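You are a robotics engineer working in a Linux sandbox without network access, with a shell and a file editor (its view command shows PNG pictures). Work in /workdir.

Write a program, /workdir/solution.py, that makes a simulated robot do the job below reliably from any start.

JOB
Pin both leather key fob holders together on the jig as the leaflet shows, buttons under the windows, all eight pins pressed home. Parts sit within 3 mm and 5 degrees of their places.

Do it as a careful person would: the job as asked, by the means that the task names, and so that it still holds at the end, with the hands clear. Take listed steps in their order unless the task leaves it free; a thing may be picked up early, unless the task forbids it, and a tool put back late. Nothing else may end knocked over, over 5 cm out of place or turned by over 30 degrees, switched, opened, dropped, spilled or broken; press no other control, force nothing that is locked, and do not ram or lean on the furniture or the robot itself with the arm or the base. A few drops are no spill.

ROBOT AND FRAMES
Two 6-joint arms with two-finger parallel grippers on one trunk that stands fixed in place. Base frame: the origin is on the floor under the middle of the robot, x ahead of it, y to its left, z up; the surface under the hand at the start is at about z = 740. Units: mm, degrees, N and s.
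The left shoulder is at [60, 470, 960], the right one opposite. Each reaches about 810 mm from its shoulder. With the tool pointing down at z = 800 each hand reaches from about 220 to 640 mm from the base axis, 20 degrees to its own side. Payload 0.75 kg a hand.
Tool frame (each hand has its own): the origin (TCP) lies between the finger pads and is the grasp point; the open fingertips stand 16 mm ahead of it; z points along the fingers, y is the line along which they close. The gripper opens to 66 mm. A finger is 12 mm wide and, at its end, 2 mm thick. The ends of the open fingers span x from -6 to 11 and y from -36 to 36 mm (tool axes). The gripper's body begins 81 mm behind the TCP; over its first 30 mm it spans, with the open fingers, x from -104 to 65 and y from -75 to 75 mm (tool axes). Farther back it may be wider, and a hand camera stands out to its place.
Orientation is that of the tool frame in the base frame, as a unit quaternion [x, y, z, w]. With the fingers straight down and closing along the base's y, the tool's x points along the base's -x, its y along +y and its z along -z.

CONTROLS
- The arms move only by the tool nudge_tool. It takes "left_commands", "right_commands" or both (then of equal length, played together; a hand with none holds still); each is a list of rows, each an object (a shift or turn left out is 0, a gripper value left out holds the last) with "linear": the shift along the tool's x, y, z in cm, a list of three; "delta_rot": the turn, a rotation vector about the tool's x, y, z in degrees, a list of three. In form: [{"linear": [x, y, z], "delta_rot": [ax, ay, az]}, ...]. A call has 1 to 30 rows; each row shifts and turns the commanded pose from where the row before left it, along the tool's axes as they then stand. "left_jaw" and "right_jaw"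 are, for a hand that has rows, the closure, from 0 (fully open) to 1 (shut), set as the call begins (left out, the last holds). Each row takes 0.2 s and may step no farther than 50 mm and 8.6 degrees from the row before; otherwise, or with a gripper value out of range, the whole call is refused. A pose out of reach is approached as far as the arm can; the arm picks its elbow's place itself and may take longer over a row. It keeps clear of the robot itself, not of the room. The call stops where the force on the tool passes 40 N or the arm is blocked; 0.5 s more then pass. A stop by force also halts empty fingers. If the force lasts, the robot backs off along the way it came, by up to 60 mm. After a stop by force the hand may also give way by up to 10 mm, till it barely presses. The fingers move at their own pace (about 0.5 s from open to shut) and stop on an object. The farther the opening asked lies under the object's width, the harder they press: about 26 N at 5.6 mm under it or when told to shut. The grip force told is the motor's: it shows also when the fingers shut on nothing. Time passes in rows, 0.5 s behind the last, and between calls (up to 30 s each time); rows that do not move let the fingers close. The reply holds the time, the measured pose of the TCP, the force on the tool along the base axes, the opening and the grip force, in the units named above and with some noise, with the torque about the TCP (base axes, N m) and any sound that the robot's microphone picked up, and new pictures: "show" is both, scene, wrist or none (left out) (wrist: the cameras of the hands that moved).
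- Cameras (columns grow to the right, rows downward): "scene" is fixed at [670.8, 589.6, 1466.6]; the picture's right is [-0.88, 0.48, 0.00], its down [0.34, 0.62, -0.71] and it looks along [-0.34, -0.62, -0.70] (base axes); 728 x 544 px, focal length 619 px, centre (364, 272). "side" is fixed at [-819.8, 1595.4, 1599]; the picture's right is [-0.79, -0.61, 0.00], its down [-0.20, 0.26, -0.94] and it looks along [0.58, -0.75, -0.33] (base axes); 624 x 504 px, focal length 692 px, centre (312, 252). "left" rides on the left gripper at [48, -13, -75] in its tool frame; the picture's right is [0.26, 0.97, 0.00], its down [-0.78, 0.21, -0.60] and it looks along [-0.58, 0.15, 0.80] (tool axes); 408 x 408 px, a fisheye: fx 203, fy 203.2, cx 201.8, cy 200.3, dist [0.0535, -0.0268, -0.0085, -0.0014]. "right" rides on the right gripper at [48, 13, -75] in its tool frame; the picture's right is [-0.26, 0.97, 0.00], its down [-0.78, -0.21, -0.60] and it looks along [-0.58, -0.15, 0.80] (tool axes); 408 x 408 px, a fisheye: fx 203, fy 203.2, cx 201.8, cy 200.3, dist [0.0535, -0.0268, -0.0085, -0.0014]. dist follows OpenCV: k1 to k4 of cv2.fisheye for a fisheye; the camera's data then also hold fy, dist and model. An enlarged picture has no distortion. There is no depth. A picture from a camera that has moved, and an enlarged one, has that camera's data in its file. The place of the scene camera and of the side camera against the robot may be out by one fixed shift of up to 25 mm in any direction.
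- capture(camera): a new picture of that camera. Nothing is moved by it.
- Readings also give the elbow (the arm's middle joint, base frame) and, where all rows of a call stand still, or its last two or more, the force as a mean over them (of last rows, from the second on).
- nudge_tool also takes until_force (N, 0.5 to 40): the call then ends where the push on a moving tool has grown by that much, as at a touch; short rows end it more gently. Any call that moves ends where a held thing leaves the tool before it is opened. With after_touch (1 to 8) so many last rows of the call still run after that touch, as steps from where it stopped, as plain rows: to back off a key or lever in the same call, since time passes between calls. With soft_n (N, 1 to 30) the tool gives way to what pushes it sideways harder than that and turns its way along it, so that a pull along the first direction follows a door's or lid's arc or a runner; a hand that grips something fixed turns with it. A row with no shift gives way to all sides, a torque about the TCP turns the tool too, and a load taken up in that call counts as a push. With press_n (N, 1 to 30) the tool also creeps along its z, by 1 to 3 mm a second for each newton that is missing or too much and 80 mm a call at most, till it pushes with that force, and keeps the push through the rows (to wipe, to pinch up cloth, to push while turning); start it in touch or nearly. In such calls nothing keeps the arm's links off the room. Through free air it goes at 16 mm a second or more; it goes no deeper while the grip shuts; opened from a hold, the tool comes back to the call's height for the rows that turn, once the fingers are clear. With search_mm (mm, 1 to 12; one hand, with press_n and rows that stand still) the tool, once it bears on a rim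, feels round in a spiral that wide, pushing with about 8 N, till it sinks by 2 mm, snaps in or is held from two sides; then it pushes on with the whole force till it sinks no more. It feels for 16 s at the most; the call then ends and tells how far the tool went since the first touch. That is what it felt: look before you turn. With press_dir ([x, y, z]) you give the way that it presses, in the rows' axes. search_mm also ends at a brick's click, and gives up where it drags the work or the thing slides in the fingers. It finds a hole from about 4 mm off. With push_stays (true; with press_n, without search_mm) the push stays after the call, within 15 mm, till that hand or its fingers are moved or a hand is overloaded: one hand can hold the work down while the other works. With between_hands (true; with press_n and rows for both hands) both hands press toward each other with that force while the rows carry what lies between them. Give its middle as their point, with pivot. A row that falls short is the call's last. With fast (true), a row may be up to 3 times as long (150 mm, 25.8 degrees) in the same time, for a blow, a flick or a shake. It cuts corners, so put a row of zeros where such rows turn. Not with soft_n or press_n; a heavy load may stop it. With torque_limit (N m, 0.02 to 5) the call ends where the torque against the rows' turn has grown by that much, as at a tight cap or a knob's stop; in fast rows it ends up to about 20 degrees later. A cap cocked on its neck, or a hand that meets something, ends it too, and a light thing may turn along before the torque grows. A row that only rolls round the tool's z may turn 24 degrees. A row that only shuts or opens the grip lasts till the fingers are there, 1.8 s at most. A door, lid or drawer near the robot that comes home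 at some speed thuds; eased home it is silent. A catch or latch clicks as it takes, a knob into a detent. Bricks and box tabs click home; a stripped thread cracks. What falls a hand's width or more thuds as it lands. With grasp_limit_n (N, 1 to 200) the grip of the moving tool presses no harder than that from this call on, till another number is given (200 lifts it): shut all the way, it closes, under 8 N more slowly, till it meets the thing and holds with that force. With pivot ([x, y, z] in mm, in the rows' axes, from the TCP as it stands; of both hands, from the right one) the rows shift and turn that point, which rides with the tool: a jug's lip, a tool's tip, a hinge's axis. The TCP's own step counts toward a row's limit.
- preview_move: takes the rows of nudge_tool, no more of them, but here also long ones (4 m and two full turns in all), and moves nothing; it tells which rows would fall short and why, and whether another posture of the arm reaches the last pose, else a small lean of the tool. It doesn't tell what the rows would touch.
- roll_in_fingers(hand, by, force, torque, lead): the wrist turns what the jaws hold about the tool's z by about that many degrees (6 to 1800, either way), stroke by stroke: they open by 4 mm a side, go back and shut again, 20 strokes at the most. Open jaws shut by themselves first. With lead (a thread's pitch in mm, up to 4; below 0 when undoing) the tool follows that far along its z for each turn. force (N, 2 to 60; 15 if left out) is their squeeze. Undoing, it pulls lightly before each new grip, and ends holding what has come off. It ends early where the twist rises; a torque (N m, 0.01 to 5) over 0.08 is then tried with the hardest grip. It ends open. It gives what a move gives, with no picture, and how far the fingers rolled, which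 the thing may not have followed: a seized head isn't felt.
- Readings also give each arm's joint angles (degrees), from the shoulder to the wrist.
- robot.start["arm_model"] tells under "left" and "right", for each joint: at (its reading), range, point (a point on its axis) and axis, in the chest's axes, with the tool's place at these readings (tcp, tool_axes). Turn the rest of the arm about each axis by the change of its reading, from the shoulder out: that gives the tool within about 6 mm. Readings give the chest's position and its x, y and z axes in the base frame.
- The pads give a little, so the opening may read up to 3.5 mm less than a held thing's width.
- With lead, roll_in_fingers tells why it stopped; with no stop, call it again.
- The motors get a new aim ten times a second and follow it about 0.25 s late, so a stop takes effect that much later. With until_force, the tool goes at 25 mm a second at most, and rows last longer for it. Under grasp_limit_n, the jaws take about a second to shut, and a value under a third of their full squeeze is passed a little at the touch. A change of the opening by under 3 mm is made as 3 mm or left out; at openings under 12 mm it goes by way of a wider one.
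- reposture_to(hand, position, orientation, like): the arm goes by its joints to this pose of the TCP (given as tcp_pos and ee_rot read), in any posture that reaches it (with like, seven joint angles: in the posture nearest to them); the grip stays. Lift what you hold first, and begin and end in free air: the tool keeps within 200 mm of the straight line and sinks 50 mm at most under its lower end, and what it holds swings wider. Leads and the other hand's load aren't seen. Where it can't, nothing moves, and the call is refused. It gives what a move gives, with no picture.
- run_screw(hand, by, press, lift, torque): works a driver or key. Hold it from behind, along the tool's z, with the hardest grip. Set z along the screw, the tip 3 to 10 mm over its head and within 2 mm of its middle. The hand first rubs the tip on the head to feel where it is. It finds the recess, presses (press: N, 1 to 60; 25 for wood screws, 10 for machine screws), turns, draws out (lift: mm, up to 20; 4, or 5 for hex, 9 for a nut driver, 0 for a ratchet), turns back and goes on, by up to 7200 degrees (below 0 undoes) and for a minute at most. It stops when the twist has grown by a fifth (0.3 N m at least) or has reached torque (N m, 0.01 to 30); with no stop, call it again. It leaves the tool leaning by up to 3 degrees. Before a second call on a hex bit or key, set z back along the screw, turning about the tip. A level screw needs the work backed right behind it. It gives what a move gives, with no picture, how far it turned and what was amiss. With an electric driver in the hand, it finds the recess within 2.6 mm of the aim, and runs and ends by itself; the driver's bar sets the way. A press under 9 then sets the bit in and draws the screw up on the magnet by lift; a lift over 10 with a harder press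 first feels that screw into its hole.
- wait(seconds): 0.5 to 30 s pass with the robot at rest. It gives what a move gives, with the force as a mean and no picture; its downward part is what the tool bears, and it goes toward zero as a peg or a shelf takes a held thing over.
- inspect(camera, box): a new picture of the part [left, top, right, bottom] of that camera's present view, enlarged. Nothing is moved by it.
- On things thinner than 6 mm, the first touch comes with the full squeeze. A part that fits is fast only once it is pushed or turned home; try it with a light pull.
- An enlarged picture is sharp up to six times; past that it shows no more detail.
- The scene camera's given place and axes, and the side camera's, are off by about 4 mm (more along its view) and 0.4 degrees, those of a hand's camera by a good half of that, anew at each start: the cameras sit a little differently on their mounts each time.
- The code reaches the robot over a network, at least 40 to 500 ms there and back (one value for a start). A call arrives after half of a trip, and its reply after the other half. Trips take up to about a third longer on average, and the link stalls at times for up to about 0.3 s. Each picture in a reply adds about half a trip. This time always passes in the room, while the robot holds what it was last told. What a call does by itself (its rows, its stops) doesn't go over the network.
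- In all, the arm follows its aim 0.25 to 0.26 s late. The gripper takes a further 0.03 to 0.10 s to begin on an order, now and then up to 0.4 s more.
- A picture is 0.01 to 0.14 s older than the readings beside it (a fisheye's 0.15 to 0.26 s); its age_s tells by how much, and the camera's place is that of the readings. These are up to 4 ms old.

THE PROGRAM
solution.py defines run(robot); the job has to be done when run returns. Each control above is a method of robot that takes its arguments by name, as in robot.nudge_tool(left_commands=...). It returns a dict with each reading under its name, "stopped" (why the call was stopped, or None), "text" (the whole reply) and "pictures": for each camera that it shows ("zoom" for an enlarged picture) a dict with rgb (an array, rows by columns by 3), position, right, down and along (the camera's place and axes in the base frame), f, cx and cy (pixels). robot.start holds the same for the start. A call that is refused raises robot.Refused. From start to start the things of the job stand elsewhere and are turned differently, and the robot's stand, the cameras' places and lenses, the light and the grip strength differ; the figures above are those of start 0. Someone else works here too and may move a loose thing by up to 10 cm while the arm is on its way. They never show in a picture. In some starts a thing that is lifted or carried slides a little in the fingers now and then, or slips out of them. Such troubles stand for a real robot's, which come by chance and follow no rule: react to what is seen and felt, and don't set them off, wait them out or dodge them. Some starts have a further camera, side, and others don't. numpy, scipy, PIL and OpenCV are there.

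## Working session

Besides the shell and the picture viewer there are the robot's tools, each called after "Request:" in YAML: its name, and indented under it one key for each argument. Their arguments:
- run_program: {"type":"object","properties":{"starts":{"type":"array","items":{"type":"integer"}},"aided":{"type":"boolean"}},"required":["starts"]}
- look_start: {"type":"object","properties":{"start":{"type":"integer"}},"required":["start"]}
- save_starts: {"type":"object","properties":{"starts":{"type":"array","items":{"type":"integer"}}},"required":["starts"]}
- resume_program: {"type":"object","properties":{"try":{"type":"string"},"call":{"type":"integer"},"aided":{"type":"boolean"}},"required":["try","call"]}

Start 0 reads:
t: 0.0
left_tcp_pos: [327.8, 130.4, 1026.3]
left_ee_rot: [0.002, 1.0, 0.006, -0.006]
left_ft_force: [0.2, 0.5, -0.8]
left_torque: [-0.01, 0.02, 0.02]
left_finger_gap: 66.0
left_gripper_force: 0.1
left_joint angles: [51.7, 15.2, 0.0, 76.4, 0.1, 89.5, 51.5]
left_elbow: [144.1, 362.9, 1234.0]
right_tcp_pos: [313.0, -164.2, 1071.8]
right_ee_rot: [-0.001, 1.0, -0.006, -0.003]
right_ft_force: [-0.6, -0.2, 0.6]
right_torque: [-0.01, 0.02, -0.01]
right_finger_gap: 66.0
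right_gripper_force: 0.1
right_joint angles: [50.4, 7.9, 0.0, 77.7, -0.1, 95.1, 50.3]
right_elbow: [124.1, -393.0, 1249.1]
chest position: [-0.1, 0.0, 959.9]
chest axes: [[1.0, 0.0, 0.0], [0.0, 1.0, 0.0], [0.0, 0.0, 1.0]]
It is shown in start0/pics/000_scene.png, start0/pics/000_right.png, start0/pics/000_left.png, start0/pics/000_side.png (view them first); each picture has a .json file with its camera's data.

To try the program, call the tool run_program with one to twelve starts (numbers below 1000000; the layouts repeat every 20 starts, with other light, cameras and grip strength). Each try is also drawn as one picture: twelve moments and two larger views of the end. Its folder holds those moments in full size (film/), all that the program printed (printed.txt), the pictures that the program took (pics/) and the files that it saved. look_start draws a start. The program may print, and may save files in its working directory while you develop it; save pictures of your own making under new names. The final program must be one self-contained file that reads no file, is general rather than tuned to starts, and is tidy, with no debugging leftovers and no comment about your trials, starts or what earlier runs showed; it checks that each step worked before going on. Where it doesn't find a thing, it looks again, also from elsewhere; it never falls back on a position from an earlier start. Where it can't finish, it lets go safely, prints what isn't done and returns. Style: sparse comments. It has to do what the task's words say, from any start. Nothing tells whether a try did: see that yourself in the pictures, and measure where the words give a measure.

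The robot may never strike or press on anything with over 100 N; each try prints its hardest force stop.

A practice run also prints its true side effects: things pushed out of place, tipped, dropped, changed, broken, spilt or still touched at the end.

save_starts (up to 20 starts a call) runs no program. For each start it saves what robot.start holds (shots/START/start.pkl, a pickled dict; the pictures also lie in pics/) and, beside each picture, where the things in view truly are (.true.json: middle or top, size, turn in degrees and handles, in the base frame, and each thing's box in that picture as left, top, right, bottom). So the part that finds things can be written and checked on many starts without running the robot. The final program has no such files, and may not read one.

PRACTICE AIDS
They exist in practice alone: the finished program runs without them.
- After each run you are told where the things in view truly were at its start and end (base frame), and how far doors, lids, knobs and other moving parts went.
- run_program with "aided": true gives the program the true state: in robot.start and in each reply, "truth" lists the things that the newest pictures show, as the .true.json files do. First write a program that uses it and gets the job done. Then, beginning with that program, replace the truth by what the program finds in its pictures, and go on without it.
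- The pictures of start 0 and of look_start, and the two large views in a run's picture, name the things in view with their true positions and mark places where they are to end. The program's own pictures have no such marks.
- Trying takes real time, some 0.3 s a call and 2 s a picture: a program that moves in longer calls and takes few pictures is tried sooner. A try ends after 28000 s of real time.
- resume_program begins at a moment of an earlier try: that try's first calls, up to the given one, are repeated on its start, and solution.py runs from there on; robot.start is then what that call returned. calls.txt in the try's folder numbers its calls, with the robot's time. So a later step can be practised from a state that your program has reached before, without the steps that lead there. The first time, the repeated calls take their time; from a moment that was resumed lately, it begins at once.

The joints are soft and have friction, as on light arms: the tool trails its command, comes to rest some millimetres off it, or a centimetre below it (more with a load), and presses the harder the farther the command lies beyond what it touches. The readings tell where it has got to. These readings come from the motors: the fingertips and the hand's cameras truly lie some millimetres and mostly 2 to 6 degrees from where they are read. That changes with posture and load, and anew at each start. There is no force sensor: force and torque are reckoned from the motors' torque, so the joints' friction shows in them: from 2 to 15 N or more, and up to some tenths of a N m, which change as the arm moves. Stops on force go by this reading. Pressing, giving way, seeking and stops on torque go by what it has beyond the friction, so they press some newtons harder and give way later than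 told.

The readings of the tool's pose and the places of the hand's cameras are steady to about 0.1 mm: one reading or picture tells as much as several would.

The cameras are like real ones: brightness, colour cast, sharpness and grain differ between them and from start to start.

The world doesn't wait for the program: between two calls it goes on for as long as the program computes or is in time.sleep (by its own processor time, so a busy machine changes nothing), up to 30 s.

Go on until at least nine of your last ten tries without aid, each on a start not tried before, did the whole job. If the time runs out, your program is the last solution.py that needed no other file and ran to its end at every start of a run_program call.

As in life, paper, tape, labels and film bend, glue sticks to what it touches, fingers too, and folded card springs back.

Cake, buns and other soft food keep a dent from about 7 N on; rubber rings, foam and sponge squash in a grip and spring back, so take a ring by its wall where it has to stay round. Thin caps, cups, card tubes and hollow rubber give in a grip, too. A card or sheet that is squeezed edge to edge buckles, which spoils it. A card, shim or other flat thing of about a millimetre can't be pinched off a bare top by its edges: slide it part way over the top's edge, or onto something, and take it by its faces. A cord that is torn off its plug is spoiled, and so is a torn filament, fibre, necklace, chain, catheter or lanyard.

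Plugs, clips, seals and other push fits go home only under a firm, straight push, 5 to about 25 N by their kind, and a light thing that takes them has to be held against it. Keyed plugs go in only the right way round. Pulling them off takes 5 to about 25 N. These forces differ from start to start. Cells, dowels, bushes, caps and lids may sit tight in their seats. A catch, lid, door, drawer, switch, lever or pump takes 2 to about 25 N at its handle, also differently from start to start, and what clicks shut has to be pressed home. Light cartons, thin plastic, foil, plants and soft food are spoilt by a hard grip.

```bash
cd /workdir; ls -laR . | head -50; cat start0/pics/*.json; nproc; free -g; python3 -V
```

```text
.:
total 16
drwxr-xr-x  4 agent agent 4096 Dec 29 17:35 .
drwxr-xr-x 22 root  root  4096 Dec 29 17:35 ..
drwxr-xr-x  2 agent agent 4096 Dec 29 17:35 pics
drwxr-xr-x  3 agent agent 4096 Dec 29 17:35 start0

./pics:
total 8
drwxr-xr-x 2 agent agent 4096 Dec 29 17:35 .
drwxr-xr-x 4 agent agent 4096 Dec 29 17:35 ..

./start0:
total 12
drwxr-xr-x 3 agent agent 4096 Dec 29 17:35 .
drwxr-xr-x 4 agent agent 4096 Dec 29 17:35 ..
drwxr-xr-x 2 agent agent 4096 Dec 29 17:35 pics

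./start0/pics:
total 1480
drwxr-xr-x 2 agent agent   4096 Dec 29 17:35 .
drwxr-xr-x 3 agent agent   4096 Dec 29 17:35 ..
-rw-r--r-- 1 agent agent    272 Jan  1  1970 000_left.json
-rw-r--r-- 1 agent agent 212555 Jan  1  1970 000_left.png
-rw-r--r-- 1 agent agent    277 Jan  1  1970 000_right.json
-rw-r--r-- 1 agent agent 207424 Jan  1  1970 000_right.png
-rw-r--r-- 1 agent agent    195 Jan  1  1970 000_scene.json
-rw-r--r-- 1 agent agent 657458 Jan  1  1970 000_scene.png
-rw-r--r-- 1 agent agent    199 Jan  1  1970 000_side.json
-rw-r--r-- 1 agent agent 409292 Jan  1  1970 000_side.png
{"position": [280.7, 116.0, 1101.4], "right": [-0.2528, 0.9674, 0.0149], "down": [0.783, 0.1955, 0.5905], "along": [0.5683, 0.1609, -0.807], "f": 203.0, "cx": 201.8, "cy": 200.3, "fy": 203.2, "dist": [0.0535, -0.0268, -0.0085, -0.0014], "model": "fisheye", "age_s": 0.227}{"position": [265.9, -149.6, 1145.8], "right": [0.2536, 0.9673, -0.0132], "down": [0.7806, -0.1965, 0.5935], "along": [0.5714, -0.1607, -0.8047], "f": 203.0, "cx": 201.8, "cy": 200.3, "fy": 203.2, "dist": [0.0535, -0.0268, -0.0085, -0.0014], "model": "fisheye", "age_s": 0.247}{"position": [670.8, 589.6, 1466.6], "right": [-0.8792, 0.4765, 0.0], "down": [0.3358, 0.6196, -0.7094], "along": [-0.338, -0.6237, -0.7048], "f": 619.3, "cx": 364.0, "cy": 272.0, "age_s": 0.093}{"position": [-819.8, 1595.4, 1599.0], "right": [-0.7911, -0.6117, 0.0], "down": [-0.2042, 0.2641, -0.9426], "along": [0.5766, -0.7457, -0.3339], "f": 692.4, "cx": 312.0, "cy": 252.0, "age_s": 0.109}2
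               total        used        free      shared  buff/cache   available
Mem:               3           0           3           0           0           3
Swap:              0           0           0
Python 3.13.15
```

View /workdir/start0/pics/000_scene.png

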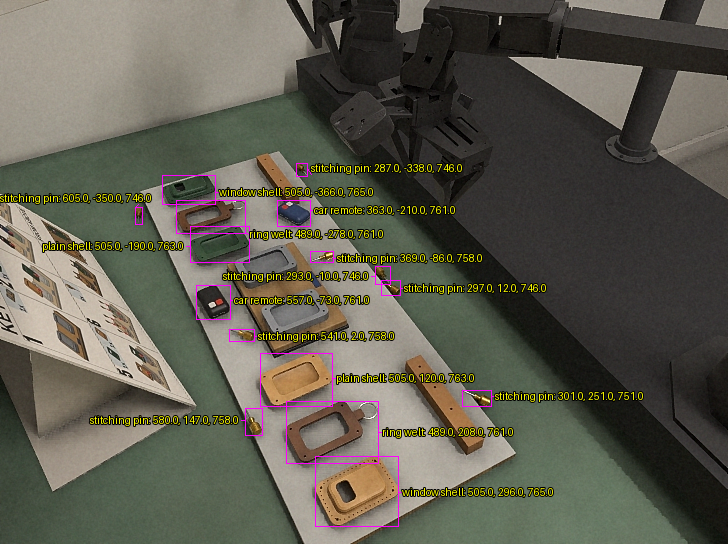

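View /workdir/start0/pics/000_right.png

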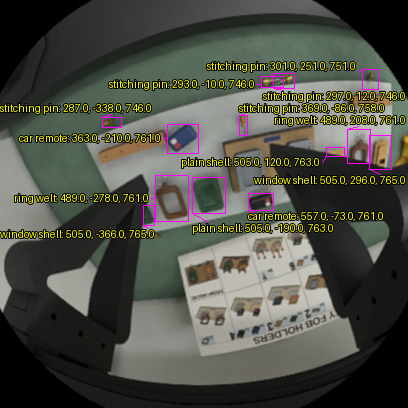

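View /workdir/start0/pics/000_left.png

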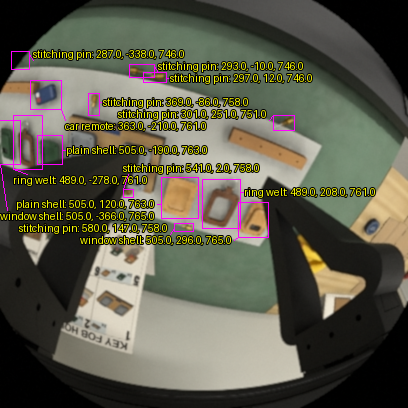

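View /workdir/start0/pics/000_side.png

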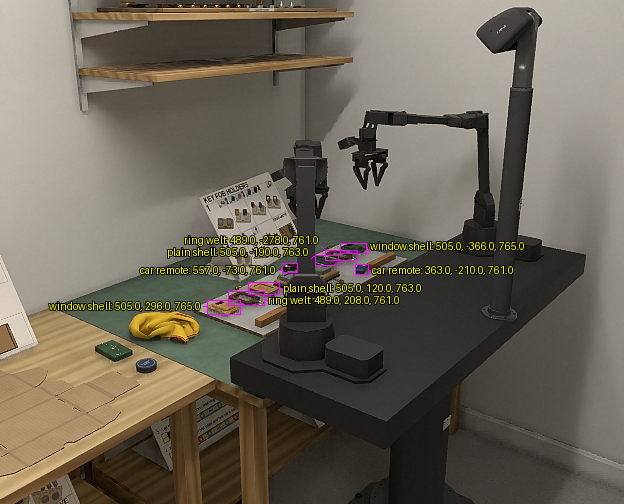

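Request:
save_starts:
  starts: [0,1,2,3,4,5,6,7,8,9,10,11,12,13,14,15,16,17,18,19]

```text
shots/0: start.pkl, pics/000_scene.true.json, pics/000_right.true.json, pics/000_left.true.json, pics/000_side.true.json
shots/1: start.pkl, pics/000_scene.true.json, pics/000_right.true.json, pics/000_left.true.json, pics/000_side.true.json
shots/2: start.pkl, pics/000_scene.true.json, pics/000_right.true.json, pics/000_left.true.json, pics/000_side.true.json
shots/3: start.pkl, pics/000_scene.true.json, pics/000_right.true.json, pics/000_left.true.json, pics/000_side.true.json
shots/4: start.pkl, pics/000_scene.true.json, pics/000_right.true.json, pics/000_left.true.json, pics/000_side.true.json
shots/5: start.pkl, pics/000_scene.true.json, pics/000_right.true.json, pics/000_left.true.json, pics/000_side.true.json
shots/6: start.pkl, pics/000_scene.true.json, pics/000_right.true.json, pics/000_left.true.json, pics/000_side.true.json
shots/7: start.pkl, pics/000_scene.true.json, pics/000_right.true.json, pics/000_left.true.json, pics/000_side.true.json
shots/8: start.pkl, pics/000_scene.true.json, pics/000_right.true.json, pics/000_left.true.json, pics/000_side.true.json
shots/9: start.pkl, pics/000_scene.true.json, pics/000_right.true.json, pics/000_left.true.json, pics/000_side.true.json
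shots/10: start.pkl, pics/000_scene.true.json, pics/000_right.true.json, pics/000_left.true.json, pics/000_side.true.json
shots/11: start.pkl, pics/000_scene.true.json, pics/000_right.true.json, pics/000_left.true.json, pics/000_side.true.json
shots/12: start.pkl, pics/000_scene.true.json, pics/000_right.true.json, pics/000_left.true.json, pics/000_side.true.json
shots/13: start.pkl, pics/000_scene.true.json, pics/000_right.true.json, pics/000_left.true.json, pics/000_side.true.json
shots/14: start.pkl, pics/000_scene.true.json, pics/000_right.true.json, pics/000_left.true.json, pics/000_side.true.json
shots/15: start.pkl, pics/000_scene.true.json, pics/000_right.true.json, pics/000_left.true.json, pics/000_side.true.json
shots/16: start.pkl, pics/000_scene.true.json, pics/000_right.true.json, pics/000_left.true.json, pics/000_side.true.json
shots/17: start.pkl, pics/000_scene.true.json, pics/000_right.true.json, pics/000_left.true.json, pics/000_side.true.json
shots/18: start.pkl, pics/000_scene.true.json, pics/000_right.true.json, pics/000_left.true.json, pics/000_side.true.json
shots/19: start.pkl, pics/000_scene.true.json, pics/000_right.true.json, pics/000_left.true.json, pics/000_side.true.json
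```

```bash
cd /workdir; pip list 2>/dev/null; ls shots shots/0 shots/0/pics; cat shots/0/pics/*scene.true.json
```

```text
shots:
0
1
10
11
12
13
14
15
16
17
18
19
2
3
4
5
6
7
8
9

shots/0:
pics
start.pkl

shots/0/pics:
000_left.json
000_left.png
000_left.true.json
000_right.json
000_right.png
000_right.true.json
000_scene.json
000_scene.png
000_scene.true.json
000_side.json
000_side.png
000_side.true.json
{"time_s": 0.0, "things": [{"name": "plain shell", "centre": [505.0, 120.0, 763.0], "size": [88.0, 58.0, 9.0], "yaw": 0.0, "tilt": 0, "foot_top_z": [759.0, 767.0], "box": [260, 353, 332, 406]}, {"name": "car remote", "centre": [557.0, -73.0, 761.0], "size": [58.0, 35.0, 19.0], "yaw": 94.0, "tilt": 0, "foot_top_z": [752.0, 771.0], "box": [196, 285, 230, 319]}, {"name": "ring welt", "centre": [489.0, 208.0, 761.0], "size": [121.0, 58.0, 5.0], "yaw": 0.0, "tilt": 0, "foot_top_z": [759.0, 764.0], "box": [286, 401, 378, 463]}, {"name": "window shell", "centre": [505.0, 296.0, 765.0], "size": [88.0, 58.0, 12.0], "yaw": 0.0, "tilt": 0, "foot_top_z": [759.0, 771.0], "box": [315, 456, 398, 526]}, {"name": "plain shell", "centre": [505.0, -190.0, 763.0], "size": [88.0, 58.0, 9.0], "yaw": 0.0, "tilt": 0, "foot_top_z": [759.0, 767.0], "box": [190, 226, 249, 262]}, {"name": "car remote", "centre": [363.0, -210.0, 761.0], "size": [58.0, 35.0, 19.0], "yaw": -68.0, "tilt": 0, "foot_top_z": [752.0, 771.0], "box": [277, 200, 310, 226]}, {"name": "ring welt", "centre": [489.0, -278.0, 761.0], "size": [121.0, 58.0, 5.0], "yaw": 0.0, "tilt": 0, "foot_top_z": [759.0, 764.0], "box": [176, 200, 245, 233]}, {"name": "window shell", "centre": [505.0, -366.0, 765.0], "size": [88.0, 58.0, 12.0], "yaw": 0.0, "tilt": 0, "foot_top_z": [759.0, 771.0], "box": [162, 175, 215, 204]}, {"name": "stitching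 pin", "centre": [293.0, -10.0, 746.0], "size": [12.0, 12.0, 41.0], "yaw": 180.0, "tilt": 90, "foot_top_z": [738.0, 753.0], "box": [375, 266, 390, 284]}, {"name": "stitching pin", "centre": [301.0, 251.0, 751.0], "size": [12.0, 12.0, 41.0], "yaw": -159.0, "tilt": 106, "foot_top_z": [738.0, 765.0], "box": [462, 390, 491, 406]}, {"name": "stitching pin", "centre": [580.0, 147.0, 758.0], "size": [12.0, 12.0, 41.0], "yaw": 2.0, "tilt": 90, "foot_top_z": [750.0, 765.0], "box": [245, 408, 262, 435]}, {"name": "stitching pin", "centre": [297.0, 12.0, 746.0], "size": [12.0, 12.0, 41.0], "yaw": -163.0, "tilt": 90, "foot_top_z": [738.0, 753.0], "box": [381, 280, 400, 295]}, {"name": "stitching pin", "centre": [541.0, 2.0, 758.0], "size": [12.0, 12.0, 41.0], "yaw": 38.0, "tilt": 90, "foot_top_z": [750.0, 765.0], "box": [229, 329, 254, 341]}, {"name": "stitching pin", "centre": [369.0, -86.0, 758.0], "size": [12.0, 12.0, 41.0], "yaw": -91.0, "tilt": 90, "foot_top_z": [750.0, 765.0], "box": [310, 251, 333, 262]}, {"name": "stitching pin", "centre": [605.0, -350.0, 746.0], "size": [12.0, 12.0, 41.0], "yaw": 79.0, "tilt": 90, "foot_top_z": [740.0, 752.0], "box": [135, 207, 142, 224]}, {"name": "stitching pin", "centre": [287.0, -338.0, 746.0], "size": [12.0, 12.0, 41.0], "yaw": 180.0, "tilt": 90, "foot_top_z": [737.0, 754.0], "box": [296, 163, 307, 176]}]}
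```

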